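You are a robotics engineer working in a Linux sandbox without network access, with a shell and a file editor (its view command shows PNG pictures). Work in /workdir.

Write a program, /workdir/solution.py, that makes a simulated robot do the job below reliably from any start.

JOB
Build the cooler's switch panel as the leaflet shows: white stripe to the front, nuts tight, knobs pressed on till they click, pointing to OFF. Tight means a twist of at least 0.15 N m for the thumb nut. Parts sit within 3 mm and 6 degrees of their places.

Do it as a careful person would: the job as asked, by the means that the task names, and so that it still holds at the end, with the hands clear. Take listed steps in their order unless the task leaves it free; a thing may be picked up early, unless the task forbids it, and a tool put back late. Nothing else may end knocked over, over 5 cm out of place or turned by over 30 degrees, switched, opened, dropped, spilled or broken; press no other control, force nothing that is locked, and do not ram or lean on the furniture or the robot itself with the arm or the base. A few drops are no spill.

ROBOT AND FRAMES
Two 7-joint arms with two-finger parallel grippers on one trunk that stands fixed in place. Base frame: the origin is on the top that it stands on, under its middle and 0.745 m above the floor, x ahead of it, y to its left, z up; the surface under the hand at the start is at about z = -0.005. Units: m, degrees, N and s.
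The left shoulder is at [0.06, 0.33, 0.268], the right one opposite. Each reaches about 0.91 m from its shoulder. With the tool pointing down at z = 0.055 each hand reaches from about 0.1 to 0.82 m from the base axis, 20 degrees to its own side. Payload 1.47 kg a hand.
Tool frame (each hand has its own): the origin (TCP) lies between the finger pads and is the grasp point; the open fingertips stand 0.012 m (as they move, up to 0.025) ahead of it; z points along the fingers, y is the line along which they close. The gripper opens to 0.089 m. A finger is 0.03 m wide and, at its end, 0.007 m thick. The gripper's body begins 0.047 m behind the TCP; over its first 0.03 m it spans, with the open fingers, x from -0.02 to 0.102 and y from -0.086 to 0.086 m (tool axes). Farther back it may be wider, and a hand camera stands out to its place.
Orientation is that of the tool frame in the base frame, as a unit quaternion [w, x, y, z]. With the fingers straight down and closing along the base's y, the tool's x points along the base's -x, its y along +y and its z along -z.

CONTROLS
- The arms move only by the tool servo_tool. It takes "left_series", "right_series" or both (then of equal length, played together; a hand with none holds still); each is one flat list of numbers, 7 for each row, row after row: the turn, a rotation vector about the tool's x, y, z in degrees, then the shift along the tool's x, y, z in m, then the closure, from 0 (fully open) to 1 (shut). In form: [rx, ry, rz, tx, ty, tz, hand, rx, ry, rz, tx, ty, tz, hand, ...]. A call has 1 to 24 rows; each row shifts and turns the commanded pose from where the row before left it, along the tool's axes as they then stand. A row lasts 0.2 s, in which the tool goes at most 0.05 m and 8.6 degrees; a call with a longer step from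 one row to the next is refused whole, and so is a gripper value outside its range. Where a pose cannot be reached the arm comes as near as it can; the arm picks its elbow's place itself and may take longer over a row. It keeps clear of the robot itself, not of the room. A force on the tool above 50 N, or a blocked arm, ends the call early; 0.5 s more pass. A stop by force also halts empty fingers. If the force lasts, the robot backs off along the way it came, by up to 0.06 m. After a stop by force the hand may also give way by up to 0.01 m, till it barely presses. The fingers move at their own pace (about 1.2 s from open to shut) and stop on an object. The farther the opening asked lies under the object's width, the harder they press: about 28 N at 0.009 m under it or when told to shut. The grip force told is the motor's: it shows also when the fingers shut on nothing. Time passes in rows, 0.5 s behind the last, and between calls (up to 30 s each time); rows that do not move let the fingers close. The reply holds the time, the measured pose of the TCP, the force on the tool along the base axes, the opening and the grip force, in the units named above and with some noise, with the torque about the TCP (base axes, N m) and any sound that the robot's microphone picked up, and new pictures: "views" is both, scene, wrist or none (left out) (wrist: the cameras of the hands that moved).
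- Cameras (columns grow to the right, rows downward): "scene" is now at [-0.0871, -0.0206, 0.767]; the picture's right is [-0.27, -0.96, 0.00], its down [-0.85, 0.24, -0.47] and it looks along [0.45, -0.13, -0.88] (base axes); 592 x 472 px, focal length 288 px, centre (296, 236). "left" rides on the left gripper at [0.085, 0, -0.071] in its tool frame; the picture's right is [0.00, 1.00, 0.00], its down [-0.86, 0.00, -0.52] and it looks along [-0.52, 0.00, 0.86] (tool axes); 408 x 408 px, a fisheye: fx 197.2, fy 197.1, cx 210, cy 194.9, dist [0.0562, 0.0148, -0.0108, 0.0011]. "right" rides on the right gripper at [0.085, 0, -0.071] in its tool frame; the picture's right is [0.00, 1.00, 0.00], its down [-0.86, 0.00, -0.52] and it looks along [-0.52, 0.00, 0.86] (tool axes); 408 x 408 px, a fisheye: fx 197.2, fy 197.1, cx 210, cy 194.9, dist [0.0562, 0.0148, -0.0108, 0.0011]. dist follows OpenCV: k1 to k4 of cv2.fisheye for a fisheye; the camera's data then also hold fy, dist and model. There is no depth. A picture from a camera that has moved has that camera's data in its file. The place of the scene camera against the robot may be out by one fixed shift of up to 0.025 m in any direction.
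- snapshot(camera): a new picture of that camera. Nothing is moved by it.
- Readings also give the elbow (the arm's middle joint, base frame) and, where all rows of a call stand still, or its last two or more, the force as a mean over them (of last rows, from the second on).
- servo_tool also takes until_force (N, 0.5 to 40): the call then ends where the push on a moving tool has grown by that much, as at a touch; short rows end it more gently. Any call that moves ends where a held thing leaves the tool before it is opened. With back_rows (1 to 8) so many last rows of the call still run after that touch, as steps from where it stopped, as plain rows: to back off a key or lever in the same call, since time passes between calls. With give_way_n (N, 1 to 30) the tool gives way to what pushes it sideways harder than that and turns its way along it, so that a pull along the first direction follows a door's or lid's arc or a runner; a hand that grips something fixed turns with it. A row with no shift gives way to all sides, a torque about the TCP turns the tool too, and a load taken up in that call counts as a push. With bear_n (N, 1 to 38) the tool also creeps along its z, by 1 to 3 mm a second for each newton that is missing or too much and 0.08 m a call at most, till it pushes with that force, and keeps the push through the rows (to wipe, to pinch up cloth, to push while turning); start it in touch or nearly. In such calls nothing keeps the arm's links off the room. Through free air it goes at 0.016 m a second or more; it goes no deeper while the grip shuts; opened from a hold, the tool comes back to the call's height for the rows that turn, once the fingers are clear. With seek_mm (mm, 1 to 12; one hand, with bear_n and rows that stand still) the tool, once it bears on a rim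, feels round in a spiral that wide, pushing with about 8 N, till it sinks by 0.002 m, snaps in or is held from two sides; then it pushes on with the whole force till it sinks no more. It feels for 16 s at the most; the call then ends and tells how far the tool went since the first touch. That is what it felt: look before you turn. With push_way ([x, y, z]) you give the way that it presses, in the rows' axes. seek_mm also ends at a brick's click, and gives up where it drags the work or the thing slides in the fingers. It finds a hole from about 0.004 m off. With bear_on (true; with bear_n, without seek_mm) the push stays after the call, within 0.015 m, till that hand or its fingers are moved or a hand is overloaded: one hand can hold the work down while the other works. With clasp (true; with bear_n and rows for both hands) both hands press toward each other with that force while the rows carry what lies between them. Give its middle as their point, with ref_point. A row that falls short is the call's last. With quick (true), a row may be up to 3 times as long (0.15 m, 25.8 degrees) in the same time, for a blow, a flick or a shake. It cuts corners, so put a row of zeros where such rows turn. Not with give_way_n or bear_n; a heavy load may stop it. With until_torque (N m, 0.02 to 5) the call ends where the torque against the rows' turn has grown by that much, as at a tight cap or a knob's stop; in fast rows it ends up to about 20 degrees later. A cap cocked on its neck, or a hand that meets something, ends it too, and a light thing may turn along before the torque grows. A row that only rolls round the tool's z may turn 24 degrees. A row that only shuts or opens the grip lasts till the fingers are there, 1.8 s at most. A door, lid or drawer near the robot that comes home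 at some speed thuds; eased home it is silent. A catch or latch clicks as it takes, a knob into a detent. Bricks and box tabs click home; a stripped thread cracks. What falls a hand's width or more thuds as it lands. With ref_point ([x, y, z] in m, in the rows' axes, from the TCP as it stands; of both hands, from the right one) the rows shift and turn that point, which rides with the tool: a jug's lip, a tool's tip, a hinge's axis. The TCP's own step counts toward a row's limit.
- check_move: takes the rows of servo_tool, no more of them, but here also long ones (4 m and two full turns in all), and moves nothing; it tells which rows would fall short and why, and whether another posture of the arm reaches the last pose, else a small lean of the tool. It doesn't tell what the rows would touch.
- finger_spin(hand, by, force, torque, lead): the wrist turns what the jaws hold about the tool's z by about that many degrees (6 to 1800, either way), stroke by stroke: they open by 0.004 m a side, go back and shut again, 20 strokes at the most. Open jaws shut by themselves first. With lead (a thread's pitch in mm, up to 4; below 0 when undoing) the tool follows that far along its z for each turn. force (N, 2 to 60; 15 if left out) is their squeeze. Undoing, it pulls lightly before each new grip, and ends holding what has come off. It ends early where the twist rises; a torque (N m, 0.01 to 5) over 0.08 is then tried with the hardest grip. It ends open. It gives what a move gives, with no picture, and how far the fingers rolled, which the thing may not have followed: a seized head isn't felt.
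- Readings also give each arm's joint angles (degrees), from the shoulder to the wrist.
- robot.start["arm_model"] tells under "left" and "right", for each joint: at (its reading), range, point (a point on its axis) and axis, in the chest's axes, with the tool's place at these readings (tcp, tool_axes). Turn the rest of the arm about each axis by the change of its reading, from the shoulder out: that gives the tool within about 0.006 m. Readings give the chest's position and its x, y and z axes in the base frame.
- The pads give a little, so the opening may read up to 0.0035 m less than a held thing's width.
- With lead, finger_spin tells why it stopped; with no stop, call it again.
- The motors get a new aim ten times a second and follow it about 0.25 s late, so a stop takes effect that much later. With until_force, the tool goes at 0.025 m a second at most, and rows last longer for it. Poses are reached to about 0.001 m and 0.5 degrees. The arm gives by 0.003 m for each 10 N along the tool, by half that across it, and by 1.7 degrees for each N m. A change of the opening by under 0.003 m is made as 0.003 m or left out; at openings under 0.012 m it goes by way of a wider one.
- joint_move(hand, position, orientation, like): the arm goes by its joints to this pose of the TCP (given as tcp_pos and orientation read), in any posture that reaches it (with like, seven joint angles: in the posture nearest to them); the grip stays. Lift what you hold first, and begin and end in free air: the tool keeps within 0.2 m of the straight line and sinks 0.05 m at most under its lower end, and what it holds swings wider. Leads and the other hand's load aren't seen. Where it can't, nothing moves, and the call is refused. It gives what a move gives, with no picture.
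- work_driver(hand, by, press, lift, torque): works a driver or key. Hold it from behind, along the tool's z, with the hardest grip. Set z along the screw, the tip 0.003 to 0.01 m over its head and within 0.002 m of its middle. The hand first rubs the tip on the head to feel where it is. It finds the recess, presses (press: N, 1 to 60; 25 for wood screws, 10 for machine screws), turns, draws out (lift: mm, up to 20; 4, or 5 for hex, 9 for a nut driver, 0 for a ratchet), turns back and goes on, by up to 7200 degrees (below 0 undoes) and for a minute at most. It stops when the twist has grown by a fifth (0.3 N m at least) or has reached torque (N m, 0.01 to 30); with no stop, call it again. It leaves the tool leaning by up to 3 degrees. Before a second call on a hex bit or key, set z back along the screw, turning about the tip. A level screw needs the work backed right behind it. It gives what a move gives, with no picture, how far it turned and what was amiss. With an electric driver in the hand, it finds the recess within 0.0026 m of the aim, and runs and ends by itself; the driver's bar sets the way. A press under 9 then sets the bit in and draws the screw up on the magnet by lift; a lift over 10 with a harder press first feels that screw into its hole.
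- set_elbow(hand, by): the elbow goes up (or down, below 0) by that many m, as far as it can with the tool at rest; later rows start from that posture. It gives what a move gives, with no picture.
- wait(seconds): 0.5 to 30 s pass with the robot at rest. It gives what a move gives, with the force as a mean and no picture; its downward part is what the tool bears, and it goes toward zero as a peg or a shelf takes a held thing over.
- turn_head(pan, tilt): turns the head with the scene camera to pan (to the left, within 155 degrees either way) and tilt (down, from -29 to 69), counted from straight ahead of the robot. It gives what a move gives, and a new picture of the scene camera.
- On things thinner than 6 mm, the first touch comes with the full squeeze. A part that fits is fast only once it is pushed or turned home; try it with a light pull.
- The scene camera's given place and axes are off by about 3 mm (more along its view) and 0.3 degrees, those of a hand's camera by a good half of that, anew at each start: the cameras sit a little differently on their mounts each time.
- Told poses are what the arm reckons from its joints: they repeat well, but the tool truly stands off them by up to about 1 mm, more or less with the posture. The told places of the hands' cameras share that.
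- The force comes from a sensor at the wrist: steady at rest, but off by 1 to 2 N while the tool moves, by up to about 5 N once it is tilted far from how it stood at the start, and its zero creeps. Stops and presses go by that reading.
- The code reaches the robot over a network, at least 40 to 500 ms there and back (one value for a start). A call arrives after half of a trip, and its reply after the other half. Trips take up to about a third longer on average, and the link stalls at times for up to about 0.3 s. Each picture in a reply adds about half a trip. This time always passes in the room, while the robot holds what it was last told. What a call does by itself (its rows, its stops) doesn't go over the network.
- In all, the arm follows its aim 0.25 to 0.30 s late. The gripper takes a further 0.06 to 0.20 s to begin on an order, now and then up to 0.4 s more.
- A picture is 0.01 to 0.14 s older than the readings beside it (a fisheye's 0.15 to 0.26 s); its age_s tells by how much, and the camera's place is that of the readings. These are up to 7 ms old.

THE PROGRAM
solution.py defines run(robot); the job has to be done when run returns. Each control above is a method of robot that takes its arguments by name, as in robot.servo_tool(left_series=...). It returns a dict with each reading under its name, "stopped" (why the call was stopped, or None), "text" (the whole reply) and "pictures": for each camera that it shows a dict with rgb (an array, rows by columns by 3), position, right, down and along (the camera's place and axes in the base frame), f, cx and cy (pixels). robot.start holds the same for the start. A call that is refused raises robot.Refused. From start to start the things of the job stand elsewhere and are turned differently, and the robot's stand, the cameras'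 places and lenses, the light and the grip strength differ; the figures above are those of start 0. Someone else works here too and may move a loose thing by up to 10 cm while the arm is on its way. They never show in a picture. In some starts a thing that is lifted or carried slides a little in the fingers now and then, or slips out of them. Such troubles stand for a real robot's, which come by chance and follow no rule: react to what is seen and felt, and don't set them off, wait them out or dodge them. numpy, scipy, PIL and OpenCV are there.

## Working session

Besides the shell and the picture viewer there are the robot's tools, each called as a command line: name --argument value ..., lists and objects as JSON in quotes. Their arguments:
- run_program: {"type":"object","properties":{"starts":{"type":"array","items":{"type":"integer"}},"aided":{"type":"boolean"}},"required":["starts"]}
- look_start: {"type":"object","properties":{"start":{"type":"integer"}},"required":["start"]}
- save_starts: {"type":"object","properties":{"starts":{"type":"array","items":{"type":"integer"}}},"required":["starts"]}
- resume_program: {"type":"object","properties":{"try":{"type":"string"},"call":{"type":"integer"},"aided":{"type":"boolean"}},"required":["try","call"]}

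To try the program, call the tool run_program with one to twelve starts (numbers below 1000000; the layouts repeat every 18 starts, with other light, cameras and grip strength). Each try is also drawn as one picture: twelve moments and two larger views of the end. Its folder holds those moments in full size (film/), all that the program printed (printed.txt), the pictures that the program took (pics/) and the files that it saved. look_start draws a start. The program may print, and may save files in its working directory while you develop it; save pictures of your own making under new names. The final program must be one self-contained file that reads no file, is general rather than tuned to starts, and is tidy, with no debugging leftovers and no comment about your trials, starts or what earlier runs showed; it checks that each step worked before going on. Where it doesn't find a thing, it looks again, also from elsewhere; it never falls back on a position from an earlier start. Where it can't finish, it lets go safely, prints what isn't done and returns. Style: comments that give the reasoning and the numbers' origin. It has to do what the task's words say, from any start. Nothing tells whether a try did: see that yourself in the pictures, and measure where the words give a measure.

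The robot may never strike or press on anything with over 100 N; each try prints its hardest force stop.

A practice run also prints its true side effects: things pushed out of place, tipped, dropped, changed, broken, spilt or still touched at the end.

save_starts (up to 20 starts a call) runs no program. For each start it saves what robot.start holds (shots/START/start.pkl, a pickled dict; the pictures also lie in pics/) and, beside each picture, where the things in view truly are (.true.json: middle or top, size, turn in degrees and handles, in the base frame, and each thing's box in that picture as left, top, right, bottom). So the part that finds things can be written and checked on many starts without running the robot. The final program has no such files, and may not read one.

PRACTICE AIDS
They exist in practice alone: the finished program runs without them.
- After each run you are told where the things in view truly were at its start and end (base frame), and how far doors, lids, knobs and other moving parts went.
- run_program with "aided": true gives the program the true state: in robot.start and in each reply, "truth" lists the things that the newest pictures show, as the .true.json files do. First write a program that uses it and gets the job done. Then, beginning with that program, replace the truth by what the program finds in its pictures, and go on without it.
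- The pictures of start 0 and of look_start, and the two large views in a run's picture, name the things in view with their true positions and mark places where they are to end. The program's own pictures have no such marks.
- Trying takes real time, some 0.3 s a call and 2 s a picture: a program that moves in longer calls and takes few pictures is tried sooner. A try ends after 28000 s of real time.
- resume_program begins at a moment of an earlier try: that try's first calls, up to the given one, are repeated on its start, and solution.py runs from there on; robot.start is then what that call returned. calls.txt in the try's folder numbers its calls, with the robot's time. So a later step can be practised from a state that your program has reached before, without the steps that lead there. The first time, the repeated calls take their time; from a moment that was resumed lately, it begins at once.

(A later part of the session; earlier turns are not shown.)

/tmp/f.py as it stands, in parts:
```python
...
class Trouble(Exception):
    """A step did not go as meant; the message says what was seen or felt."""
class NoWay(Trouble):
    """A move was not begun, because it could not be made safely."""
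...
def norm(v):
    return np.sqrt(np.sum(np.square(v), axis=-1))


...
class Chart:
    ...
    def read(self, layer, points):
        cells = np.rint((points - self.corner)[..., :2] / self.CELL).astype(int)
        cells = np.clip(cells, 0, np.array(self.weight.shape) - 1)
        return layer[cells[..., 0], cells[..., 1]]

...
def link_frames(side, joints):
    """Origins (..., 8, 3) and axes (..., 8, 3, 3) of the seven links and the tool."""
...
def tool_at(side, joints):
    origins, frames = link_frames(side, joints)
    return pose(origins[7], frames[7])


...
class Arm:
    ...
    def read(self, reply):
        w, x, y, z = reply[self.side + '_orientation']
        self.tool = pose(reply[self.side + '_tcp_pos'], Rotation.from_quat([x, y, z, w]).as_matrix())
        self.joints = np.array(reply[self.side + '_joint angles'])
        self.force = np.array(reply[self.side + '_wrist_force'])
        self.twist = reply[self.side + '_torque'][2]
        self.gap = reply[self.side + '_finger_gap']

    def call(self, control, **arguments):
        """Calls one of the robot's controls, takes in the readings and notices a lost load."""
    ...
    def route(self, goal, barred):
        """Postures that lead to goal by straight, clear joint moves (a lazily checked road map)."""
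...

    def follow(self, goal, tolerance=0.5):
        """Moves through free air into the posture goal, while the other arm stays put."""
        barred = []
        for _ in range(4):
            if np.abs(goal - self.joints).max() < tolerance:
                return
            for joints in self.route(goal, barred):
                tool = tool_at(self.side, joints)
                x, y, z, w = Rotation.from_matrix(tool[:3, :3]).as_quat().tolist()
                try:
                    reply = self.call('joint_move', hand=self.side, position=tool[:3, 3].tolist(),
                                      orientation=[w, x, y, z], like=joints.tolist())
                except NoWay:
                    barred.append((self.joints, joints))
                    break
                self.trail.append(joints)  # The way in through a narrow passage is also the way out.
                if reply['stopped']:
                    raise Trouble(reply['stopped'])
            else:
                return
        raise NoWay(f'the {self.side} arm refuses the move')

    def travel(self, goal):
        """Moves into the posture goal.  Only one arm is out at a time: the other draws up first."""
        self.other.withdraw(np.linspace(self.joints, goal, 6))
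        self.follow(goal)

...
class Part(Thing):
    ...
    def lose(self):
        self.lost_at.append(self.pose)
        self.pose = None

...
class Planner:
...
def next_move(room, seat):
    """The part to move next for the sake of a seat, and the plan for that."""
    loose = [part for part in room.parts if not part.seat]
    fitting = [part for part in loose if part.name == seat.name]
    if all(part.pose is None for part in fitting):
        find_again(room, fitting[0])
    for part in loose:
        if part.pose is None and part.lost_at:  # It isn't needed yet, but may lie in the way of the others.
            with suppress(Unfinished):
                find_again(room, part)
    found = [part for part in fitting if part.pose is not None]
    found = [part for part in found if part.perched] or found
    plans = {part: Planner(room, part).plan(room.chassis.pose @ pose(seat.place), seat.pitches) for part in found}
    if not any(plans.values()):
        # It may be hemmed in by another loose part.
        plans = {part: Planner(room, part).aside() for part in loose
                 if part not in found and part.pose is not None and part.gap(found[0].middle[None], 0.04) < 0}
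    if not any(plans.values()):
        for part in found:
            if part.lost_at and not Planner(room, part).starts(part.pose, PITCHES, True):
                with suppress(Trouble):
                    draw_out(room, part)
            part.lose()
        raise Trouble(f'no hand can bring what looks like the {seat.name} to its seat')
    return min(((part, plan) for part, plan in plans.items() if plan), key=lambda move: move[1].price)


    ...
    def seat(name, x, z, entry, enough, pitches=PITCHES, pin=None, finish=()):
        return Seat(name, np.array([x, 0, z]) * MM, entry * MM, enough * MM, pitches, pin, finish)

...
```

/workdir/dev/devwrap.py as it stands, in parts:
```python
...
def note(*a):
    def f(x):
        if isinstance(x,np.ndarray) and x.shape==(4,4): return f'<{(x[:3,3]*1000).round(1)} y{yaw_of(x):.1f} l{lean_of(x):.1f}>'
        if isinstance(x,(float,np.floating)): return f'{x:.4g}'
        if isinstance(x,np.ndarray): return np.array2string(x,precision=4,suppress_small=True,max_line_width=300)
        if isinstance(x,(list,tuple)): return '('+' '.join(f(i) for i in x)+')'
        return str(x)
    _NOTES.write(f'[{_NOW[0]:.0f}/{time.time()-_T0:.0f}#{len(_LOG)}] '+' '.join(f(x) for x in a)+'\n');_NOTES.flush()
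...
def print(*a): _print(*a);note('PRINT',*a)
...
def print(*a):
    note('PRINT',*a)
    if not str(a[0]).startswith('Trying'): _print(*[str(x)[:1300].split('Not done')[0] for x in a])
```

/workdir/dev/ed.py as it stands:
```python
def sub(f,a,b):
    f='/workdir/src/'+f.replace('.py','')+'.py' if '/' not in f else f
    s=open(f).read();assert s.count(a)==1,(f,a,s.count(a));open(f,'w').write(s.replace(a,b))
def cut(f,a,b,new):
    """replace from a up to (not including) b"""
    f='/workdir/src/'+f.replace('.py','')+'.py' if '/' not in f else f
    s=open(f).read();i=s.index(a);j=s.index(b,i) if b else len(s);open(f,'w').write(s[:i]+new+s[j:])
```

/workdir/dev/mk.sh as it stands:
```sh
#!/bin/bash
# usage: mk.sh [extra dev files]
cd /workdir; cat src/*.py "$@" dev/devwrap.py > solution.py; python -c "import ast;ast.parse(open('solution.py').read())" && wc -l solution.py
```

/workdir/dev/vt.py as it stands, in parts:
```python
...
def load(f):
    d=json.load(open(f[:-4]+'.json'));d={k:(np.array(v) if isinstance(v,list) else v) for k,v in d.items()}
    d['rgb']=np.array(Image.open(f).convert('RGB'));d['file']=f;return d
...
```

View /workdir/runs/033_start156/film.png

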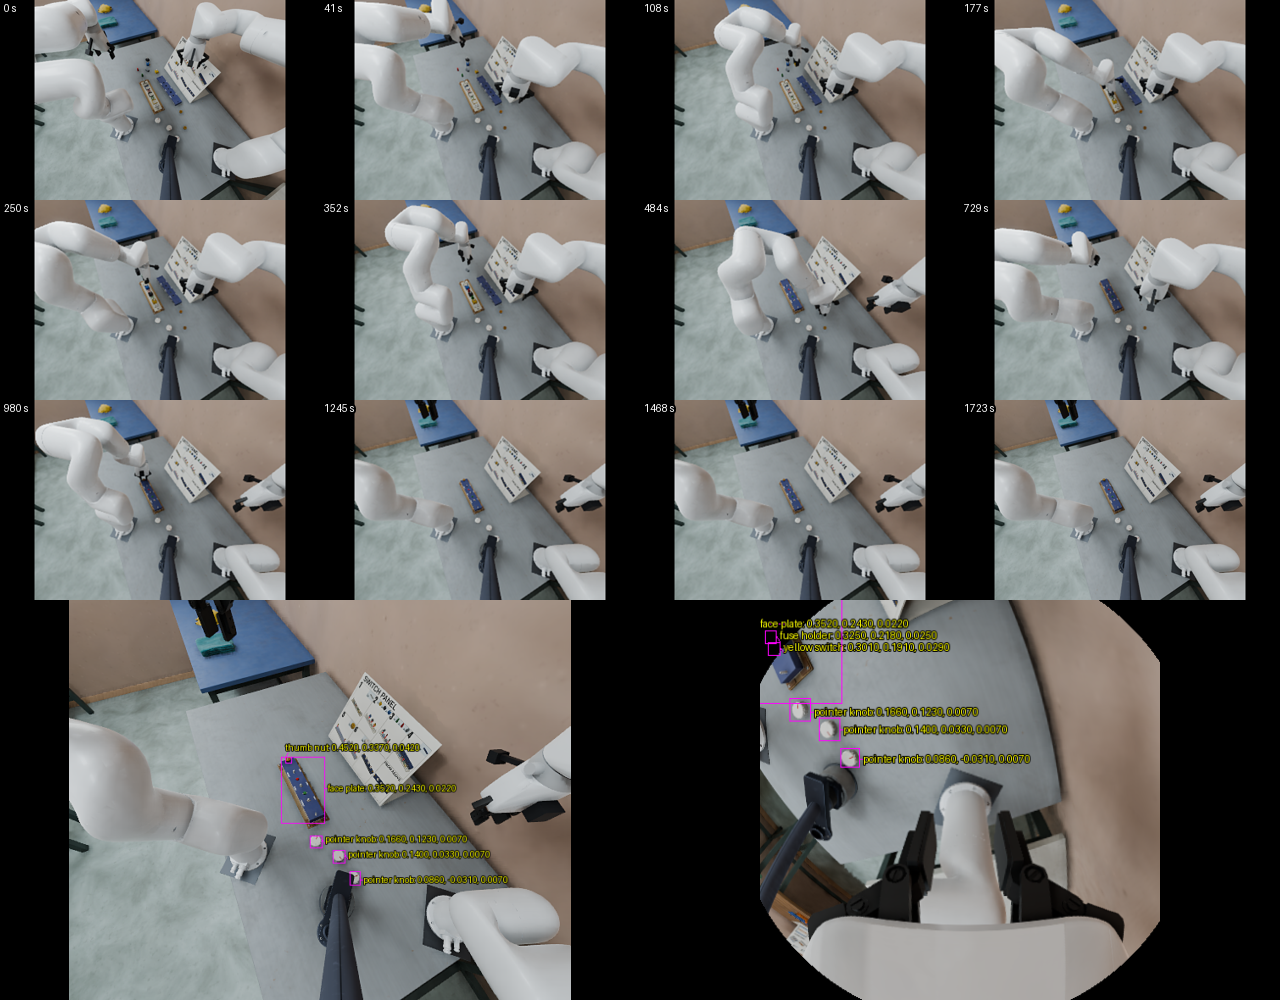

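```bash
cd /workdir/dev; cat > t92.py <<'EOF'
import pickle,glob,sys,numpy as np
np.set_printoptions(precision=3,suppress=True)
N=np.linalg.norm;JM=[]
for d in sorted(glob.glob('../runs/0[23]*_start*/log.pkl')):
    run=d.split('/')[2]
    if int(run[:3])<20: continue
    if 'slipped out' not in open(d.replace('log.pkl','notes.txt')).read(): continue
    L,K=pickle.load(open(d,'rb'))
    for i,(n,k,r) in enumerate(L):
        if n=='joint_move' and L[i-1][0]=='joint_move' and L[i-1][1]['hand']==k['hand']:
            s=k['hand'];p=L[i-1][2];JM.append((r['time']-p['time'],N(np.subtract(r[s+'_tcp_pos'],p[s+'_tcp_pos'])),*np.abs(np.subtract(r[s+'_joint angles'],p[s+'_joint angles']))))
    for line in open(d.replace('log.pkl','notes.txt')):
        if 'slipped out' in line:
            i=int(line.split('#')[1].split(']')[0])-1;name=line.split('again: the ')[1].split(' slipped')[0]
            n,k,r=L[i];side=k.get('hand') or ('left' if 'left_series' in k else 'right')
            j=i-1
            while 'time' not in L[j][2] or side+'_tcp_pos' not in L[j][2]: j-=1
            a=np.array(L[j][2][side+'_tcp_pos']);b=np.array(r[side+'_tcp_pos'])
            old=[np.array(t['centre']) for _,_,q in L[max(0,j-60):j+1] for t in q.get('truth') or [] if t['name']==name and N(np.array(t['centre'])[:2]-a[:2])>0.03]
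            tr=[]
            for _,_,q in L[i:i+9]:
                c=[t for t in q.get('truth') or [] if t['name']==name and all(N(t['centre']-o)>0.004 for o in old)]
                if c: tr.append((np.array(c[0]['centre']),c[0].get('tilt')))
            seg=np.linspace(a,b,50)[:,:2]
            print(run,name,n,'moved %.2f'%N((b-a)[:2]),'z %.2f>%.2f'%(a[2],b[2]),('off path %.2f z %.2f tilt %s'%(N(seg-tr[-1][0][:2],axis=1).min(),tr[-1][0][2],tr[-1][1])) if tr else '')
    del L,K
np.save('/tmp/jm.npy',JM)
EOF
python t92.py; python - <<'EOF'
import numpy as np
np.set_printoptions(precision=2,suppress=True,linewidth=200)
J=np.load('/tmp/jm.npy');m=J[:,2:].max(1)
for lo,hi in ((0,3),(3,6),(6,10),(10,15),(15,20),(20,30),(30,45),(45,60),(60,90),(90,130),(130,300)):
    s=(m>=lo)&(m<hi)
    if s.any(): print(lo,hi,s.sum(),np.percentile(J[s,0],[10,50,90]),np.median(J[s,1]))
EOF
```

```text
020_start60 black switch servo_tool moved 0.00 z 0.05>0.05 off path 0.00 z 0.02 tilt 0
020_start62 black switch joint_move moved 0.08 z 0.22>0.20 off path 0.01 z 0.00 tilt 117
020_start62 blue switch joint_move moved 0.17 z 0.11>0.12 off path 0.01 z 0.01 tilt 0
020_start62 face plate servo_tool moved 0.00 z 0.03>0.11 off path 0.06 z 0.01 tilt 0
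020_start62 thumb nut servo_tool moved 0.00 z 0.02>0.10 
020_start63 black switch servo_tool moved 0.02 z 0.03>0.12 off path 0.00 z 0.02 tilt 0
020_start66 blue switch servo_tool moved 0.07 z 0.11>0.11 off path 0.00 z 0.03 tilt 0
021_start77 pointer knob servo_tool moved 0.00 z 0.11>0.04 off path 0.03 z 0.00 tilt 0
021_start78 black switch servo_tool moved 0.00 z 0.03>0.11 off path 0.00 z 0.02 tilt 0
021_start79 yellow switch servo_tool moved 0.02 z 0.13>0.04 off path 0.08 z 0.01 tilt 117
022_start80 fuse holder servo_tool moved 0.02 z 0.04>0.11 off path 0.06 z 0.00 tilt 98
022_start80 fuse holder joint_move moved 0.01 z 0.14>0.12 off path 0.05 z 0.01 tilt 0
022_start80 fuse holder servo_tool moved 0.02 z 0.04>0.11 off path 0.03 z 0.00 tilt 98
022_start80 thumb nut joint_move moved 0.24 z 0.11>0.37 off path 0.11 z 0.00 tilt 180
022_start80 pointer knob joint_move moved 0.19 z 0.11>0.14 off path 0.04 z 0.01 tilt 148
022_start80 pointer knob servo_tool moved 0.00 z 0.04>0.04 off path 0.00 z 0.00 tilt 180
022_start80 pointer knob servo_tool moved 0.00 z 0.11>0.06 off path 0.07 z 0.00 tilt 180
022_start81 thumb nut servo_tool moved 0.05 z 0.03>0.11 
022_start82 blue switch servo_tool moved 0.00 z 0.03>0.11 off path 0.01 z 0.02 tilt 0
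022_start82 thumb nut joint_move moved 0.14 z 0.11>0.12 off path 0.10 z 0.00 tilt 180
022_start82 pointer knob joint_move moved 0.05 z 0.11>0.11 off path 0.09 z 0.01 tilt 0
022_start84 black switch servo_tool moved 0.00 z 0.02>0.11 off path 0.09 z 0.01 tilt 90
022_start84 pointer knob joint_move moved 0.20 z 0.12>0.11 off path 0.02 z 0.00 tilt 0
022_start88 fuse holder servo_tool moved 0.00 z 0.04>0.11 off path 0.00 z 0.02 tilt 0
023_start100 black switch servo_tool moved 0.00 z 0.03>0.11 off path 0.01 z 0.02 tilt 0
023_start93 face plate servo_tool moved 0.00 z 0.02>0.11 off path 0.01 z 0.00 tilt 0
023_start95 yellow switch joint_move moved 0.14 z 0.12>0.13 off path 0.02 z 0.01 tilt 90
023_start95 thumb nut servo_tool moved 0.00 z 0.03>0.11 off path 0.01 z 0.01 tilt 90
024_start106 capacitor servo_tool moved 0.02 z 0.04>0.12 off path 0.09 z 0.01 tilt 90
024_start108 capacitor servo_tool moved 0.00 z 0.05>0.05 off path 0.00 z 0.01 tilt 0
024_start108 face plate servo_tool moved 0.00 z 0.03>0.11 off path 0.00 z 0.01 tilt 0
025_start111 face plate servo_tool moved 0.00 z 0.03>0.10 off path 0.00 z 0.01 tilt 0
025_start111 face plate joint_move moved 0.00 z 0.58>0.58 off path 0.06 z 0.04 tilt 26
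027_start123 blue switch servo_tool moved 0.08 z 0.11>0.11 off path 0.01 z 0.03 tilt 2
027_start123 pointer knob servo_tool moved 0.00 z 0.02>0.11 off path 0.02 z 0.00 tilt 0
027_start125 black switch servo_tool moved 0.06 z 0.11>0.11 off path 0.05 z 0.01 tilt 108
027_start127 black switch servo_tool moved 0.00 z 0.04>0.11 off path 0.06 z 0.01 tilt 132
027_start127 face plate joint_move moved 0.11 z 0.11>0.13 off path 0.01 z 0.01 tilt 0
027_start127 black switch joint_move moved 0.07 z 0.11>0.11 off path 0.05 z 0.01 tilt 96
027_start129 black switch servo_tool moved 0.00 z 0.11>0.11 off path 0.00 z 0.02 tilt 0
028_start127 thumb nut joint_move moved 0.15 z 0.11>0.12 off path 0.02 z 0.00 tilt 90
028_start127 thumb nut joint_move moved 0.10 z 0.11>0.14 off path 0.02 z 0.00 tilt 0
028_start139 blue switch joint_move moved 0.24 z 0.11>0.11 off path 0.01 z 0.03 tilt 24
028_start139 blue switch servo_tool moved 0.08 z 0.11>0.11 off path 0.00 z 0.03 tilt 17
028_start139 capacitor servo_tool moved 0.00 z 0.03>0.11 off path 0.01 z 0.00 tilt 0
028_start140 thumb nut servo_tool moved 0.07 z 0.12>0.12 off path 0.03 z 0.00 tilt 180
028_start141 thumb nut servo_tool moved 0.00 z 0.03>0.11 off path 0.01 z 0.01 tilt 90
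028_start141 thumb nut joint_move moved 0.43 z 0.12>0.15 off path 0.09 z 0.01 tilt 90
028_start141 thumb nut joint_move moved 0.17 z 0.12>0.12 off path 0.01 z 0.01 tilt 0
031_start1007 blue switch servo_tool moved 0.00 z 0.11>0.08 off path 0.00 z 0.03 tilt 0
031_start143 face plate servo_tool moved 0.00 z 0.04>0.05 off path 0.03 z 0.01 tilt 0
031_start143 face plate servo_tool moved 0.00 z 0.12>0.05 off path 0.04 z 0.01 tilt 0
031_start143 pointer knob servo_tool moved 0.03 z 0.03>0.09 off path 0.00 z 0.01 tilt 0
031_start146 pointer knob joint_move moved 0.26 z 0.12>0.13 off path 2.82 z -0.72 tilt 90
031_start149 yellow switch joint_move moved 0.27 z 0.12>0.12 off path 0.00 z 0.03 tilt 23
031_start150 black switch servo_tool moved 0.09 z 0.11>0.11 off path 0.01 z 0.01 tilt 90
031_start150 black switch servo_tool moved 0.08 z 0.11>0.11 off path 0.00 z 0.02 tilt 0
031_start150 blue switch servo_tool moved 0.00 z 0.03>0.11 off path 0.02 z 0.01 tilt 0
031_start150 face plate servo_tool moved 0.00 z 0.02>0.11 off path 0.02 z 0.00 tilt 0
033_start1007 capacitor servo_tool moved 0.00 z 0.03>0.11 off path 0.00 z 0.01 tilt 0
033_start1007 thumb nut servo_tool moved 0.00 z 0.02>0.11 off path 0.04 z 0.00 tilt 180
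033_start143 pointer knob joint_move moved 0.00 z 0.12>0.12 off path 0.05 z 0.01 tilt 180
033_start156 thumb nut joint_move moved 0.29 z 0.12>0.12 off path 0.60 z -0.73 tilt 180
033_start159 yellow switch joint_move moved 0.34 z 0.11>0.11 off path 0.05 z 0.02 tilt 111
3 6 13 [0.9  1.   1.18] 0.030007499062734314
6 10 6 [0.95 1.2  1.8 ] 0.05050103688071056
10 15 38 [1.2 1.4 2.1] 0.11303488370461087
15 20 40 [1.2  1.4  2.11] 0.11431883044124183
20 30 39 [1.4 1.5 2.3] 0.1142993000853461
30 45 72 [1.6  1.8  2.49] 0.20476348452748933
45 60 72 [1.9 2.1 2.8] 0.2949890323976609
60 90 183 [2.2 2.5 3. ] 0.3988173015304125
90 130 57 [2.8  3.1  3.74] 0.3452204223391195
130 300 45 [3.5  4.2  6.08] 0.19210148359656157
```

```bash
cd /workdir; grep "found thumb" runs/033_start156/notes.txt | cut -c1-200; grep -n -B8 -A3 "does not get down\|cannot get down" runs/033_start143/notes.txt | grep -v " move " | cut -c1-260; grep -h "SHORT" runs/033_start143/notes.txt runs/033_start150/notes.txt| cut -c1-420
```

```text
[54/272#26] found thumb nut 0.6585 <[282.3 -15.8  -2.1] y0.0 l0.0> T[-0.3 -0.2 0.1 y-35.0 l0]
[54/273#26] found thumb nut 0.5689 <[174.3 -68.1  -2.1] y0.0 l0.0> T[-1.3 -0.9 0.1 y-42.0 l0]
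[760/991#348] found thumb nut 0.2979 <[  51.5 -441.     8.7] y-40.0 l90.0> T[126.1 377.4 -10.7 y-2.0 l0]
117-[428/574#228] seat 2 0.7544 <[0.4 0.2 0.3] y-0.0 l0.0>
120-[438/583#236] measure face plate 2 0.3243 0 <[ 295.2 -347.3   -5.7] y-92.7 l0.0> 0.9964 0.2001 T[-0.1 0.3 1.7 y-0.3 l0]
121-[447/590#241] grip face plate 0.0581 [0.0479 0.8881 0.3919] [-0.4 -0.1  0.2]
123-[454/598#246] SHORT [ 70.  38.   7.  88.   1.  41. -20.] left hand would fall short: row 3 (row 3: the arm would meet the robot's body; short by 0.004 m and 0.0 degrees; no clear posture reaches the last pose from here; it does with the tool turned by [-15
124:[454/598#246] PRINT Trying again: the left hand cannot get down with the face plate.
127-[466/613#252] settled [-0.0612 -0.0359  0.022 ] 0.6566 -0.6319
--
141-[501/645#271] PLAN face plate left 287.2 True <[-60.    0.   30.4] y-0.0 l180.0> [  49.   10.   -5.  125.    1.   45. -139.] [ 77.  36.  -2.  85.   1.  59. -20.]
144-[516/654#278] seat 2 0.8179 <[-0.6  0.4 -0.3] y0.0 l0.0>
147-[528/662#286] measure face plate 2 0.7082 0 <[339.3   1.2  -5.5] y177.7 l0.0> 1.127 0.1315 T[-0.3 -0.3 1.5 y0.3 l0]
148-[535/667#290] short stopped in row 18 (left hand): the force on the tool changed by as much as was asked; the commanded pose now lies on the row's line, as far along as the tool got [  1.4454  -0.9209 -15.095 ] [  46.5   18.7   -2.1  127.7    1.9   33.6 -1
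149:[538/669#292] PRINT Trying again: the hand does not get down to the face plate.
150-[538/674#292] PLAN face plate left 334.7 True <[-32.3   0.   33.6] y180.0 l165.0> [ 38.  17.   3. 114.  10.  62.  33.] [ 76.  32.  -1.  97.   9.  38. 154.]
[416/565#222] SHORT [ 74.  50.   6.  62.  -5.  68. -15.] left hand would fall short: row 3 (row 3: the arm would meet the robot's body; short by 0.009 m and 0.0 degrees; no clear posture reaches the last pose from here; it does with the tool turned by [-10.0, 11.0, 0.0] degrees about the base axes)
[454/598#246] SHORT [ 70.  38.   7.  88.   1.  41. -20.] left hand would fall short: row 3 (row 3: the arm would meet the robot's body; short by 0.004 m and 0.0 degrees; no clear posture reaches the last pose from here; it does with the tool turned by [-15.0, 1.0, 0.0] degrees about the base axes)
[487/631#263] SHORT [ 76.  62.   4.  41.  -4.  77. -15.] left hand would fall short: row 3 (row 3: the arm would meet the robot's body; short by 0.007 m and 0.0 degrees; no clear posture reaches the last pose from here; it does with the tool turned by [-19.0, 23.0, 0.0] degrees about the base axes)
[501/643#271] SHORT [ 81.  50.  -7.  62.   6.  68. 160.] left hand would fall short: row 3 (row 3: the arm would meet the robot's body; short by 0.009 m and 0.0 degrees; no clear posture reaches the last pose from here; it does with the tool turned by [-10.0, 11.0, 0.0] degrees about the base axes)
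[106/319#38] SHORT [ 54.  25.  29. 109.   4.  49.  85.] right hand would fall short: row 3 (row 3: the arm would meet the robot's body; short by 0.025 m and 0.0 degrees; no clear posture reaches the last pose from here; it does with the tool turned by [14.0, -2.0, -4.0] degrees about the base axes)
[126/335#51] SHORT [ 53.  25.  30. 109.   4.  50. -95.] right hand would fall short: row 3 (row 3: the arm would meet the robot's body; short by 0.025 m and 0.0 degrees; no clear posture reaches the last pose from here; it does with the tool turned by [12.0, 9.0, -3.0] degrees about the base axes)
```

```bash
cd /workdir; sed -n 148,156p runs/033_start143/notes.txt | cut -c1-400 | sed 's/stopped in.*tool got//'; for d in runs/0{2,3}*; do n=$(cat $d/notes.txt 2>/dev/null | grep -c "PRINT.*\(no clear way\|each other\|refuses the\)"); [ $n != 0 ] && echo $d $n; done
```

```text
[535/667#290] short  [  1.4454  -0.9209 -15.095 ] [  46.5   18.7   -2.1  127.7    1.9   33.6 -139.4] T[-45.3 68.7 1.5 y-0.7 l0]
[538/669#292] PRINT Trying again: the hand does not get down to the face plate.
[538/674#292] PLAN face plate left 334.7 True <[-32.3   0.   33.6] y180.0 l165.0> [ 38.  17.   3. 114.  10.  62.  33.] [ 76.  32.  -1.  97.   9.  38. 154.]
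[544/677#294] move right [ 0.2812 -0.2324  0.5805] [ 24. -22.   0.  75.   0. 127.  32.] off 0.3
[551/681#295] move left [ 0.2169 -0.3005  0.1152] [ 76.  32.  -1.  97.   9.  38. 154.] off 0.4681
[557/686#299] seat 2 0.8735 <[ 1.  -0.4  0.4] y-0.0 l0.0>
[562/689#302] move left [ 0.3949 -0.0011  0.1152] [ 38.  17.   3. 114.  10.  62.  33.] off 1.546
[568/693#306] measure face plate 2 0.008124 0 <[365.4  28.   -5.5] y-7.6 l0.0> 37.43 174.7 T[-71.4 42.1 1.5 y-175.4 l0]
[573/697#307] move left [0.3663 0.0432 0.1682] [  43.   -5.   -0.  133.   -0.   52. -141.] off 1.3
runs/021_start67 3
runs/021_start69 1
runs/021_start70 12
runs/021_start73 1
runs/021_start76 17
runs/022_start80 4
runs/022_start82 3
runs/022_start84 2
runs/022_start91 2
runs/023_start97 1
runs/024_start106 1
runs/026_start115 1
runs/026_start117 1
runs/028_start127 1
runs/028_start138 1
runs/031_start151 2
runs/033_start156 40
```

```bash
cd /workdir/dev; cat > e10.py <<'EOF'
from ed import *
cut('f_arm','    def follow(self, goal','    def travel(','''    def swing_to(self, goal):
        """A straight joint move.  It reaches 0.45 m/s, too fast for a loose load, which goes by hops of 45 mm."""
        tips = link_frames(self.side, np.linspace(self.joints, goal, 10))[0][:, 7]
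        hops = int(norm(np.diff(tips, axis=0)).sum() / 0.045) + 1 if self.load else 1
        for joints in np.linspace(self.joints, goal, hops + 1)[1:]:
            tool = tool_at(self.side, joints)
            x, y, z, w = Rotation.from_matrix(tool[:3, :3]).as_quat().tolist()
            reply = self.call('joint_move', hand=self.side, position=tool[:3, 3].tolist(),
                              orientation=[w, x, y, z], like=joints.tolist())
            if reply['stopped']:
                raise Trouble(reply['stopped'])
        note('move', self.side, tool[:3, 3], joints.round(), 'off', np.abs(joints - self.joints).max(), 'hops', hops)  #D

    def follow(self, goal, tolerance=0.5):
        """Moves through free air into the posture goal, while the other arm stays put."""
        barred = []
        for _ in range(4):
            if np.abs(goal - self.joints).max() < tolerance:
                return
            for joints in self.route(goal, barred):
                try:
                    self.swing_to(joints)
                except NoWay:
                    note('refused', self.side, self.joints, joints)  #D
                    barred.append((self.joints, joints))
                    break
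                self.trail.append(joints)  # The way in through a narrow passage is also the way out.
            else:
                return
        raise NoWay(f'the {self.side} arm refuses the move')

''')
sub('j_work','''    fitting = [part for part in loose if part.name == seat.name]
''','''    fitting = [part for part in loose if part.name == seat.name]
    for part in fitting:
        if sum(mishap.at is part.pose for mishap in room.mishaps) > 5:
            part.lose()  # No hand has got there to measure it, and it may be a look-alike.
''')
EOF
python e10.py; cd ..; python dev/final.py /tmp/f.py; dev/mk.sh
```

```text
2284 lines
undefined set()
3 blank 0
2364 solution.py
```

run_program --starts '[146,156,164,165,166,167,168,169,171,172,173,174]' --aided true

```text
start 146: the program ran to its end; ended at 1775 s after 1023 calls; force stops 0; side effects: none; picture: runs/034_start146/film.png
truly, at the start (base frame, m): blue switch middle [0.317, -0.023, 0.02], turned -24.0 degrees; black switch middle [0.102, -0.02, 0.02], turned 111.0 degrees; yellow switch middle [0.251, -0.09, 0.02], turned 142.0 degrees; capacitor middle [0.217, 0.027, 0.01], turned -56.0 degrees; pilot lamp middle [0.477, -0.074, 0.015], turned 146.0 degrees; fuse holder middle [0.062, 0.082, 0.016], turned 163.0 degrees; face plate middle [0.455, -0.193, 0.013], turned -51.0 degrees; thumb nut middle [0.617, -0.29, 0.007], turned -55.0 degrees; thumb nut middle [0.691, -0.326, 0.007], turned 13.0 degrees; pointer knob middle [0.565, -0.388, 0.009], turned 4.0 degrees; pointer knob middle [0.455, -0.547, 0.009], turned -97.0 degrees; pointer knob middle [0.536, -0.586, 0.009], turned -27.0 degrees; panel leaflet middle [0.575, 0.007, 0.132], turned -48.0 degrees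; panel chassis middle [0.37, -0.259, 0.03], turned -47.0 degrees
truly, at the end (base frame, m): face plate middle [0.371, -0.259, 0.024], turned -47.0 degrees; thumb nut middle [0.278, -0.158, 0.044], turned -23.0 degrees; thumb nut middle [0.464, -0.359, 0.044], turned -92.0 degrees; pointer knob middle [0.321, -0.206, 0.049], turned -47.0 degrees; pointer knob middle [0.37, -0.259, 0.049], turned -47.0 degrees; pointer knob middle [0.42, -0.312, 0.049], turned -47.0 degrees
The panel is built.

start 156: the program ran to its end; ended at 1816 s after 959 calls; force stops 0; side effects: none; picture: runs/034_start156/film.png
truly, at the start (base frame, m): blue switch middle [0.669, 0.385, 0.018], turned -156.0 degrees; black switch middle [0.727, 0.412, 0.018], turned -118.0 degrees; yellow switch middle [0.603, 0.275, 0.018], turned -137.0 degrees; capacitor middle [0.594, 0.365, 0.009], turned -22.0 degrees; pilot lamp middle [0.571, 0.45, 0.014], turned 90.0 degrees; fuse holder middle [0.52, 0.383, 0.014], turned -39.0 degrees; face plate middle [0.439, 0.123, 0.011], turned -133.0 degrees; thumb nut middle [0.282, -0.016, 0.005], turned -35.0 degrees; thumb nut middle [0.173, -0.069, 0.005], turned -42.0 degrees; pointer knob middle [0.166, 0.123, 0.007], turned -94.0 degrees; pointer knob middle [0.14, 0.033, 0.007], turned 141.0 degrees; pointer knob middle [0.086, -0.031, 0.007], turned -140.0 degrees; panel leaflet middle [0.592, 0.013, 0.131], turned -135.0 degrees; panel chassis middle [0.353, 0.244, 0.029], turned -137.0 degrees
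truly, at the end (base frame, m): pilot lamp middle [0.379, 0.269, 0.025], turned 100.0 degrees; fuse holder middle [0.327, 0.219, 0.025], turned -27.0 degrees; face plate middle [0.353, 0.244, 0.022], turned -137.0 degrees; thumb nut middle [0.453, 0.338, 0.042], turned 25.0 degrees; thumb nut middle [0.253, 0.15, 0.042], turned 63.0 degrees; pointer knob middle [0.405, 0.294, 0.048], turned -137.0 degrees; pointer knob middle [0.353, 0.244, 0.048], turned -136.0 degrees; pointer knob middle [0.301, 0.195, 0.048], turned -138.0 degrees
The panel is built.

start 164: the program ran to its end; ended at 1297 s after 750 calls; force stops 0; side effects: none; picture: runs/034_start164/film.png
truly, at the start (base frame, m): blue switch middle [0.317, -0.023, 0.018], turned -24.0 degrees; black switch middle [0.102, -0.02, 0.018], turned 111.0 degrees; yellow switch middle [0.251, -0.09, 0.018], turned 142.0 degrees; capacitor middle [0.217, 0.027, 0.008], turned -56.0 degrees; pilot lamp middle [0.477, -0.074, 0.013], turned 146.0 degrees; fuse holder middle [0.062, 0.082, 0.014], turned 163.0 degrees; face plate middle [0.455, -0.193, 0.011], turned -51.0 degrees; thumb nut middle [0.617, -0.29, 0.005], turned -55.0 degrees; thumb nut middle [0.691, -0.326, 0.005], turned 13.0 degrees; pointer knob middle [0.565, -0.388, 0.007], turned 4.0 degrees; pointer knob middle [0.455, -0.547, 0.007], turned -97.0 degrees; pointer knob middle [0.536, -0.586, 0.007], turned -27.0 degrees; panel leaflet middle [0.575, 0.007, 0.13], turned -48.0 degrees; panel chassis middle [0.37, -0.259, 0.028], turned -47.0 degrees
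truly, at the end (base frame, m): blue switch middle [0.324, -0.205, 0.029], turned -47.0 degrees; black switch middle [0.373, -0.258, 0.029], turned -47.0 degrees; yellow switch middle [0.422, -0.31, 0.029], turned -47.0 degrees; pilot lamp middle [0.346, -0.234, 0.024], turned -139.0 degrees; fuse holder middle [0.395, -0.287, 0.025], turned 54.0 degrees; face plate middle [0.37, -0.26, 0.022], turned -48.0 degrees; thumb nut middle [0.277, -0.159, 0.042], turned -14.0 degrees; thumb nut middle [0.463, -0.36, 0.042], turned 16.0 degrees; pointer knob middle [0.321, -0.207, 0.047], turned -47.0 degrees; pointer knob middle [0.37, -0.26, 0.047], turned -47.0 degrees; pointer knob middle [0.42, -0.313, 0.047], turned -47.0 degrees
The panel is built.

start 165: the program ran to its end; ended at 1335 s after 828 calls; force stops 0; side effects: none; picture: runs/034_start165/film.png
truly, at the start (base frame, m): blue switch middle [0.194, -0.023, 0.018], turned 48.0 degrees; black switch middle [0.076, -0.133, 0.018], turned -100.0 degrees; yellow switch middle [0.207, -0.107, 0.018], turned -114.0 degrees; capacitor middle [0.214, 0.064, 0.009], turned 65.0 degrees; pilot lamp middle [0.062, 0.117, 0.014], turned 142.0 degrees; fuse holder middle [0.108, -0.183, 0.014], turned 173.0 degrees; face plate middle [0.383, -0.138, 0.011], turned -54.0 degrees; thumb nut middle [0.52, -0.285, 0.005], turned 50.0 degrees; thumb nut middle [0.636, -0.382, 0.005], turned 13.0 degrees; pointer knob middle [0.576, -0.359, 0.007], turned -48.0 degrees; pointer knob middle [0.429, -0.54, 0.007], turned -61.0 degrees; pointer knob middle [0.603, -0.487, 0.007], turned -61.0 degrees; panel leaflet middle [0.55, -0.024, 0.131], turned -39.0 degrees; panel chassis middle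 [0.355, -0.258, 0.029], turned -49.0 degrees
truly, at the end (base frame, m): blue switch middle [0.312, -0.201, 0.029], turned -49.0 degrees; black switch middle [0.359, -0.255, 0.029], turned -49.0 degrees; yellow switch middle [0.407, -0.309, 0.029], turned -49.0 degrees; pilot lamp middle [0.332, -0.231, 0.025], turned 5.0 degrees; fuse holder middle [0.379, -0.285, 0.025], turned -113.0 degrees; face plate middle [0.355, -0.257, 0.022], turned -49.0 degrees; thumb nut middle [0.266, -0.154, 0.042], turned 46.0 degrees; thumb nut middle [0.446, -0.361, 0.042], turned 17.0 degrees; pointer knob middle [0.309, -0.203, 0.047], turned -49.0 degrees; pointer knob middle [0.404, -0.312, 0.047], turned -49.0 degrees; pointer knob middle [0.356, -0.258, 0.047], turned -49.0 degrees
The panel is built.

start 166: the program ran to its end; ended at 1661 s after 1012 calls; force stops 0; side effects: none; picture: runs/034_start166/film.png
truly, at the start (base frame, m): blue switch middle [0.179, 0.083, 0.015], turned -139.0 degrees; black switch middle [0.116, 0.154, 0.015], turned -136.0 degrees; yellow switch middle [0.21, -0.009, 0.015], turned -131.0 degrees; capacitor middle [0.238, 0.066, 0.005], turned -154.0 degrees; pilot lamp middle [0.315, 0.007, 0.01], turned -64.0 degrees; fuse holder middle [0.274, 0.183, 0.011], turned 157.0 degrees; face plate middle [0.42, -0.138, 0.008], turned -30.0 degrees; thumb nut middle [0.568, -0.288, 0.002], turned 26.0 degrees; thumb nut middle [0.607, -0.251, 0.002], turned 81.0 degrees; pointer knob middle [0.422, -0.395, 0.004], turned -4.0 degrees; pointer knob middle [0.525, -0.431, 0.004], turned -66.0 degrees; pointer knob middle [0.595, -0.492, 0.004], turned -63.0 degrees; panel leaflet middle [0.574, 0.027,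 0.127], turned -45.0 degrees; panel chassis middle [0.331, -0.209, 0.025], turned -44.0 degrees
truly, at the end (base frame, m): face plate middle [0.332, -0.21, 0.019], turned -44.0 degrees; thumb nut middle [0.233, -0.115, 0.039], turned 60.0 degrees; thumb nut middle [0.431, -0.305, 0.039], turned -10.0 degrees; pointer knob middle [0.384, -0.26, 0.044], turned -44.0 degrees; pointer knob middle [0.28, -0.16, 0.044], turned -43.0 degrees; pointer knob middle [0.331, -0.21, 0.044], turned -44.0 degrees
The panel is built.

start 167: the program ran to its end; ended at 1118 s after 715 calls; force stops 0; side effects: none; picture: runs/034_start167/film.png
truly, at the start (base frame, m): blue switch middle [0.226, 0.052, 0.015], turned -90.0 degrees; black switch middle [0.052, 0.129, 0.015], turned 44.0 degrees; yellow switch middle [0.131, -0.166, 0.015], turned 58.0 degrees; capacitor middle [0.313, 0.038, 0.005], turned 8.0 degrees; fuse holder middle [0.339, -0.153, 0.011], turned -149.0 degrees; face plate middle [0.481, -0.149, 0.007], turned -42.0 degrees; thumb nut middle [0.552, -0.352, 0.002], turned 39.0 degrees; thumb nut middle [0.584, -0.304, 0.002], turned 38.0 degrees; pointer knob middle [0.393, -0.401, 0.004], turned -11.0 degrees; pointer knob middle [0.464, -0.454, 0.004], turned -76.0 degrees; pointer knob middle [0.629, -0.525, 0.004], turned -66.0 degrees; panel leaflet middle [0.599, -0.014, 0.127], turned -44.0 degrees; panel chassis middle [0.329, -0.227, 0.025], turned -44.0 degrees
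truly, at the end (base frame, m): blue switch middle [0.282, -0.175, 0.026], turned -44.0 degrees; black switch middle [0.334, -0.224, 0.026], turned -44.0 degrees; yellow switch middle [0.385, -0.275, 0.026], turned -44.0 degrees; pilot lamp middle [0.305, -0.202, 0.021], turned -174.0 degrees; fuse holder middle [0.357, -0.252, 0.022], turned -73.0 degrees; face plate middle [0.332, -0.227, 0.019], turned -44.0 degrees; thumb nut middle [0.43, -0.322, 0.038], turned 48.0 degrees; pointer knob middle [0.383, -0.278, 0.044], turned -44.0 degrees; pointer knob middle [0.279, -0.178, 0.044], turned -43.0 degrees; pointer knob middle [0.331, -0.227, 0.044], turned -41.0 degrees
The panel is built.

start 168: the program ran to its end; ended at 1293 s after 725 calls; force stops 0; side effects: none; picture: runs/034_start168/film.png
truly, at the start (base frame, m): blue switch middle [0.539, 0.456, 0.015], turned -131.0 degrees; black switch middle [0.68, 0.414, 0.015], turned -121.0 degrees; yellow switch middle [0.456, 0.496, 0.015], turned -144.0 degrees; capacitor middle [0.505, 0.284, 0.006], turned 23.0 degrees; pilot lamp middle [0.435, 0.424, 0.011], turned 75.0 degrees; fuse holder middle [0.602, 0.54, 0.011], turned -54.0 degrees; face plate middle [0.382, 0.032, 0.008], turned 43.0 degrees; thumb nut middle [0.243, 0.01, 0.002], turned -2.0 degrees; thumb nut middle [0.186, -0.062, 0.002], turned -38.0 degrees; pointer knob middle [0.172, 0.219, 0.004], turned -100.0 degrees; pointer knob middle [0.163, 0.008, 0.004], turned 168.0 degrees; pointer knob middle [0.103, -0.024, 0.004], turned -152.0 degrees; panel leaflet middle [0.57, -0.009, 0.128], turned -139.0 degrees; panel chassis middle [0.351, 0.242, 0.026], turned -139.0 degrees
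truly, at the end (base frame, m): pilot lamp middle [0.379, 0.266, 0.022], turned 86.0 degrees; fuse holder middle [0.325, 0.219, 0.022], turned -42.0 degrees; face plate middle [0.352, 0.242, 0.019], turned -139.0 degrees; thumb nut middle [0.455, 0.332, 0.039], turned 29.0 degrees; thumb nut middle [0.249, 0.152, 0.039], turned -66.0 degrees; pointer knob middle [0.406, 0.289, 0.044], turned -139.0 degrees; pointer knob middle [0.351, 0.242, 0.044], turned -139.0 degrees; pointer knob middle [0.297, 0.195, 0.044], turned -138.0 degrees; panel leaflet middle [0.57, -0.009, 0.128], turned -139.0 degrees
The panel is built.

start 169: the program ran to its end; ended at 1270 s after 779 calls; force stops 0; side effects: none; picture: runs/034_start169/film.png
truly, at the start (base frame, m): blue switch middle [0.022, -0.089, 0.013], turned -43.0 degrees; yellow switch middle [0.086, -0.118, 0.013], turned -10.0 degrees; capacitor middle [0.319, -0.29, 0.003], turned -122.0 degrees; pilot lamp middle [0.047, 0.226, 0.008], turned 18.0 degrees; fuse holder middle [0.043, -0.159, 0.009], turned -118.0 degrees; face plate middle [0.368, -0.086, 0.006], turned -27.0 degrees; thumb nut middle [0.5, -0.24, 0.0], turned 50.0 degrees; thumb nut middle [0.586, -0.334, 0.0], turned 70.0 degrees; pointer knob middle [0.402, -0.337, 0.002], turned 19.0 degrees; pointer knob middle [0.51, -0.378, 0.002], turned 177.0 degrees; pointer knob middle [0.656, -0.353, 0.002], turned -13.0 degrees; panel leaflet middle [0.542, 0.015, 0.125], turned -40.0 degrees; panel chassis middle [0.281, -0.163, 0.023], turned -44.0 degrees
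truly, at the end (base frame, m): blue switch middle [0.231, -0.109, 0.024], turned -44.0 degrees; black switch middle [0.284, -0.16, 0.024], turned -44.0 degrees; yellow switch middle [0.336, -0.209, 0.024], turned -44.0 degrees; pilot lamp middle [0.255, -0.137, 0.019], turned -174.0 degrees; fuse holder middle [0.307, -0.187, 0.02], turned -42.0 degrees; face plate middle [0.281, -0.161, 0.017], turned -44.0 degrees; thumb nut middle [0.182, -0.067, 0.037], turned 118.0 degrees; thumb nut middle [0.38, -0.257, 0.037], turned 79.0 degrees; pointer knob middle [0.333, -0.212, 0.042], turned -44.0 degrees; pointer knob middle [0.229, -0.112, 0.042], turned -44.0 degrees; pointer knob middle [0.281, -0.163, 0.042], turned -44.0 degrees
The panel is built.

start 171: the program ran to its end; ended at 1146 s after 713 calls; force stops 0; side effects: none; picture: runs/034_start171/film.png
truly, at the start (base frame, m): blue switch middle [0.366, 0.585, 0.02], turned -97.0 degrees; black switch middle [0.432, 0.639, 0.02], turned -93.0 degrees; yellow switch middle [0.234, 0.47, 0.02], turned -70.0 degrees; capacitor middle [0.26, 0.792, 0.01], turned -136.0 degrees; pilot lamp middle [0.466, 0.328, 0.015], turned 112.0 degrees; fuse holder middle [0.475, 0.384, 0.016], turned -177.0 degrees; face plate middle [0.406, 0.317, 0.013], turned -96.0 degrees; thumb nut middle [0.459, 0.138, 0.007], turned -13.0 degrees; thumb nut middle [0.35, 0.005, 0.007], turned -41.0 degrees; pointer knob middle [0.184, 0.174, 0.009], turned -81.0 degrees; pointer knob middle [0.108, 0.032, 0.009], turned -163.0 degrees; pointer knob middle [0.13, -0.051, 0.009], turned -103.0 degrees; panel leaflet middle [0.606, 0.245, 0.132], turned -96.0 degrees; panel chassis middle [0.274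, 0.278, 0.03], turned -96.0 degrees
truly, at the end (base frame, m): blue switch middle [0.285, 0.35, 0.031], turned -96.0 degrees; black switch middle [0.277, 0.278, 0.031], turned -96.0 degrees; yellow switch middle [0.27, 0.206, 0.031], turned -96.0 degrees; pilot lamp middle [0.277, 0.314, 0.026], turned 166.0 degrees; fuse holder middle [0.27, 0.243, 0.027], turned -153.0 degrees; face plate middle [0.273, 0.28, 0.024], turned -95.0 degrees; thumb nut middle [0.26, 0.142, 0.044], turned -91.0 degrees; thumb nut middle [0.287, 0.415, 0.044], turned 33.0 degrees; pointer knob middle [0.281, 0.35, 0.049], turned -95.0 degrees; pointer knob middle [0.273, 0.279, 0.049], turned -95.0 degrees; pointer knob middle [0.266, 0.207, 0.049], turned -95.0 degrees
The panel is built.

start 172: the program ran to its end; ended at 1145 s after 746 calls; force stops 0; side effects: none; picture: runs/034_start172/film.png
truly, at the start (base frame, m): blue switch middle [0.127, 0.514, 0.011], turned -77.0 degrees; black switch middle [0.345, 0.659, 0.011], turned 135.0 degrees; yellow switch middle [0.195, 0.499, 0.011], turned 57.0 degrees; capacitor middle [0.324, 0.44, 0.001], turned -47.0 degrees; pilot lamp middle [0.505, 0.584, 0.006], turned 175.0 degrees; fuse holder middle [0.546, 0.638, 0.007], turned 160.0 degrees; face plate middle [0.417, 0.239, 0.003], turned 99.0 degrees; thumb nut middle [0.333, 0.085, -0.002], turned -31.0 degrees; thumb nut middle [0.406, -0.013, -0.002], turned 2.0 degrees; pointer knob middle [0.171, 0.083, 0.0], turned -55.0 degrees; pointer knob middle [0.168, -0.016, 0.0], turned -119.0 degrees; pointer knob middle [0.278, -0.004, 0.0], turned -103.0 degrees; panel leaflet middle [0.592, 0.294, 0.123], turned -88.0 degrees; panel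 chassis middle [0.265, 0.282, 0.021], turned -88.0 degrees
truly, at the end (base frame, m): blue switch middle [0.268, 0.354, 0.022], turned -88.0 degrees; black switch middle [0.269, 0.281, 0.022], turned -88.0 degrees; yellow switch middle [0.272, 0.209, 0.022], turned -88.0 degrees; pilot lamp middle [0.265, 0.318, 0.017], turned 146.0 degrees; fuse holder middle [0.267, 0.246, 0.018], turned 40.0 degrees; face plate middle [0.265, 0.282, 0.015], turned -88.0 degrees; thumb nut middle [0.262, 0.418, 0.034], turned -10.0 degrees; thumb nut middle [0.269, 0.144, 0.034], turned 25.0 degrees; pointer knob middle [0.265, 0.281, 0.04], turned -88.0 degrees; pointer knob middle [0.268, 0.209, 0.04], turned -88.0 degrees; pointer knob middle [0.264, 0.354, 0.04], turned -88.0 degrees
The panel is built.

start 173: the program ran to its end; ended at 1157 s after 703 calls; force stops 0; side effects: none; picture: runs/034_start173/film.png
truly, at the start (base frame, m): blue switch middle [0.225, -0.033, 0.017], turned 67.0 degrees; black switch middle [0.245, 0.101, 0.017], turned -34.0 degrees; yellow switch middle [0.275, -0.253, 0.017], turned 10.0 degrees; capacitor middle [0.199, -0.214, 0.007], turned -117.0 degrees; pilot lamp middle [0.078, 0.064, 0.012], turned 119.0 degrees; fuse holder middle [0.153, -0.01, 0.013], turned 91.0 degrees; face plate middle [0.461, -0.178, 0.01], turned -54.0 degrees; thumb nut middle [0.563, -0.345, 0.004], turned 16.0 degrees; thumb nut middle [0.697, -0.399, 0.004], turned 75.0 degrees; pointer knob middle [0.507, -0.41, 0.006], turned 9.0 degrees; pointer knob middle [0.629, -0.432, 0.006], turned -90.0 degrees; pointer knob middle [0.509, -0.566, 0.006], turned -96.0 degrees; panel leaflet middle [0.565, 0.017, 0.129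], turned -44.0 degrees; panel chassis middle [0.377, -0.239, 0.027], turned -47.0 degrees
truly, at the end (base frame, m): blue switch middle [0.331, -0.184, 0.028], turned -47.0 degrees; black switch middle [0.381, -0.237, 0.028], turned -47.0 degrees; yellow switch middle [0.429, -0.29, 0.028], turned -47.0 degrees; pilot lamp middle [0.353, -0.213, 0.023], turned 11.0 degrees; fuse holder middle [0.402, -0.266, 0.024], turned -103.0 degrees; face plate middle [0.377, -0.24, 0.021], turned -47.0 degrees; thumb nut middle [0.284, -0.139, 0.041], turned 48.0 degrees; thumb nut middle [0.47, -0.34, 0.041], turned 80.0 degrees; pointer knob middle [0.328, -0.187, 0.046], turned -47.0 degrees; pointer knob middle [0.426, -0.293, 0.046], turned -46.0 degrees; pointer knob middle [0.378, -0.239, 0.046], turned -47.0 degrees
The panel is built.

start 174: the program ran to its end; ended at 1459 s after 875 calls; force stops 0; side effects: none; picture: runs/034_start174/film.png
truly, at the start (base frame, m): blue switch middle [0.669, 0.385, 0.017], turned -156.0 degrees; black switch middle [0.727, 0.412, 0.017], turned -118.0 degrees; yellow switch middle [0.603, 0.275, 0.017], turned -137.0 degrees; capacitor middle [0.594, 0.365, 0.008], turned -22.0 degrees; pilot lamp middle [0.571, 0.45, 0.013], turned 90.0 degrees; fuse holder middle [0.52, 0.383, 0.013], turned -39.0 degrees; face plate middle [0.439, 0.123, 0.01], turned -133.0 degrees; thumb nut middle [0.282, -0.016, 0.004], turned -35.0 degrees; thumb nut middle [0.173, -0.069, 0.004], turned -42.0 degrees; pointer knob middle [0.166, 0.123, 0.006], turned -94.0 degrees; pointer knob middle [0.14, 0.033, 0.006], turned 141.0 degrees; pointer knob middle [0.086, -0.031, 0.006], turned -140.0 degrees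; panel leaflet middle [0.592, 0.013, 0.13], turned -135.0 degrees; panel chassis middle [0.353, 0.244, 0.028], turned -137.0 degrees
truly, at the end (base frame, m): pilot lamp middle [0.38, 0.268, 0.024], turned 100.0 degrees; fuse holder middle [0.328, 0.219, 0.024], turned -26.0 degrees; face plate middle [0.354, 0.243, 0.021], turned -137.0 degrees; thumb nut middle [0.454, 0.338, 0.041], turned 23.0 degrees; thumb nut middle [0.254, 0.15, 0.041], turned -72.0 degrees; pointer knob middle [0.406, 0.293, 0.046], turned -136.0 degrees; pointer knob middle [0.354, 0.243, 0.046], turned -136.0 degrees; pointer knob middle [0.301, 0.194, 0.046], turned -136.0 degrees
The panel is built.
```

```bash
cd /workdir; for d in runs/034_*; do echo "== $d"; grep PRINT $d/notes.txt | cut -d']' -f2- | cut -c8-150 | sort | uniq -c; grep -c "REFUSAL" $d/notes.txt; done; grep "clicked\|pointed\|twisted" runs/034_start167/notes.txt; grep -h "hops" runs/034_*/notes.txt | grep -v "hops 1$" | awk '{print $(NF-2), $NF}' | sort -n | tail -5
```

```text
== runs/034_start146
      1 The panel is built.
      1 Trying again: the black switch slipped out of the fingers.
      1 Trying again: the blue switch slipped out of the fingers.
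      1 Trying again: the face plate slipped out of the fingers.
      1 Trying again: the fingers shut to 0 mm, which is not the width of the black switch.
      1 Trying again: the fuse holder slipped out of the fingers.
      3 Trying again: the thumb nut slipped out of the fingers.
0
== runs/034_start156
      1 The panel is built.
      1 Trying again: the left arm refuses the move.
      3 Trying again: the thumb nut slipped out of the fingers.
4
== runs/034_start164
      1 The panel is built.
      1 Trying again: the face plate stops 6 mm too high.
0
== runs/034_start165
      1 The panel is built.
      1 Trying again: the black switch slipped out of the fingers.
      1 Trying again: the capacitor slipped out of the fingers.
      1 Trying again: the fingers shut to 0 mm, which is not the width of the fuse holder.
0
== runs/034_start166
      1 The panel is built.
      3 Trying again: the blue switch slipped out of the fingers.
      1 Trying again: the capacitor slipped out of the fingers.
      1 Trying again: the thumb nut slipped out of the fingers.
0
== runs/034_start167
      1 The panel is built.
      1 Trying again: the fingers shut to 0 mm, which is not the width of the fuse holder.
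0
== runs/034_start168
      1 The panel is built.
0
== runs/034_start169
      1 The panel is built.
      1 Trying again: the fingers shut to 0 mm, which is not the width of the capacitor.
      1 Trying again: the pointer knob slipped out of the fingers.
0
== runs/034_start171
      1 The panel is built.
0
== runs/034_start172
      1 The panel is built.
      1 Trying again: the fingers shut to 0 mm, which is not the width of the fuse holder.
0
== runs/034_start173
      1 The panel is built.
      1 Trying again: the fingers shut to 0 mm, which is not the width of the fuse holder.
0
== runs/034_start174
      1 The panel is built.
      3 Trying again: the blue switch slipped out of the fingers.
      1 Trying again: the face plate stops 4 mm too high.
0
[902/1285#583] clicked 0.9072 T[0.7 0.5 0.9 y-0.0 l0]
[1020/1473#652] clicked 2.439 T[-0.8 -0.1 1.2 y0.4 l0]
[1111/1595#714] clicked 0.2128 T[0.0 -0.6 1.4 y-0.3 l0]
9.884 5
10.86 4
10.91 13
11.52 3
14.2 8
```

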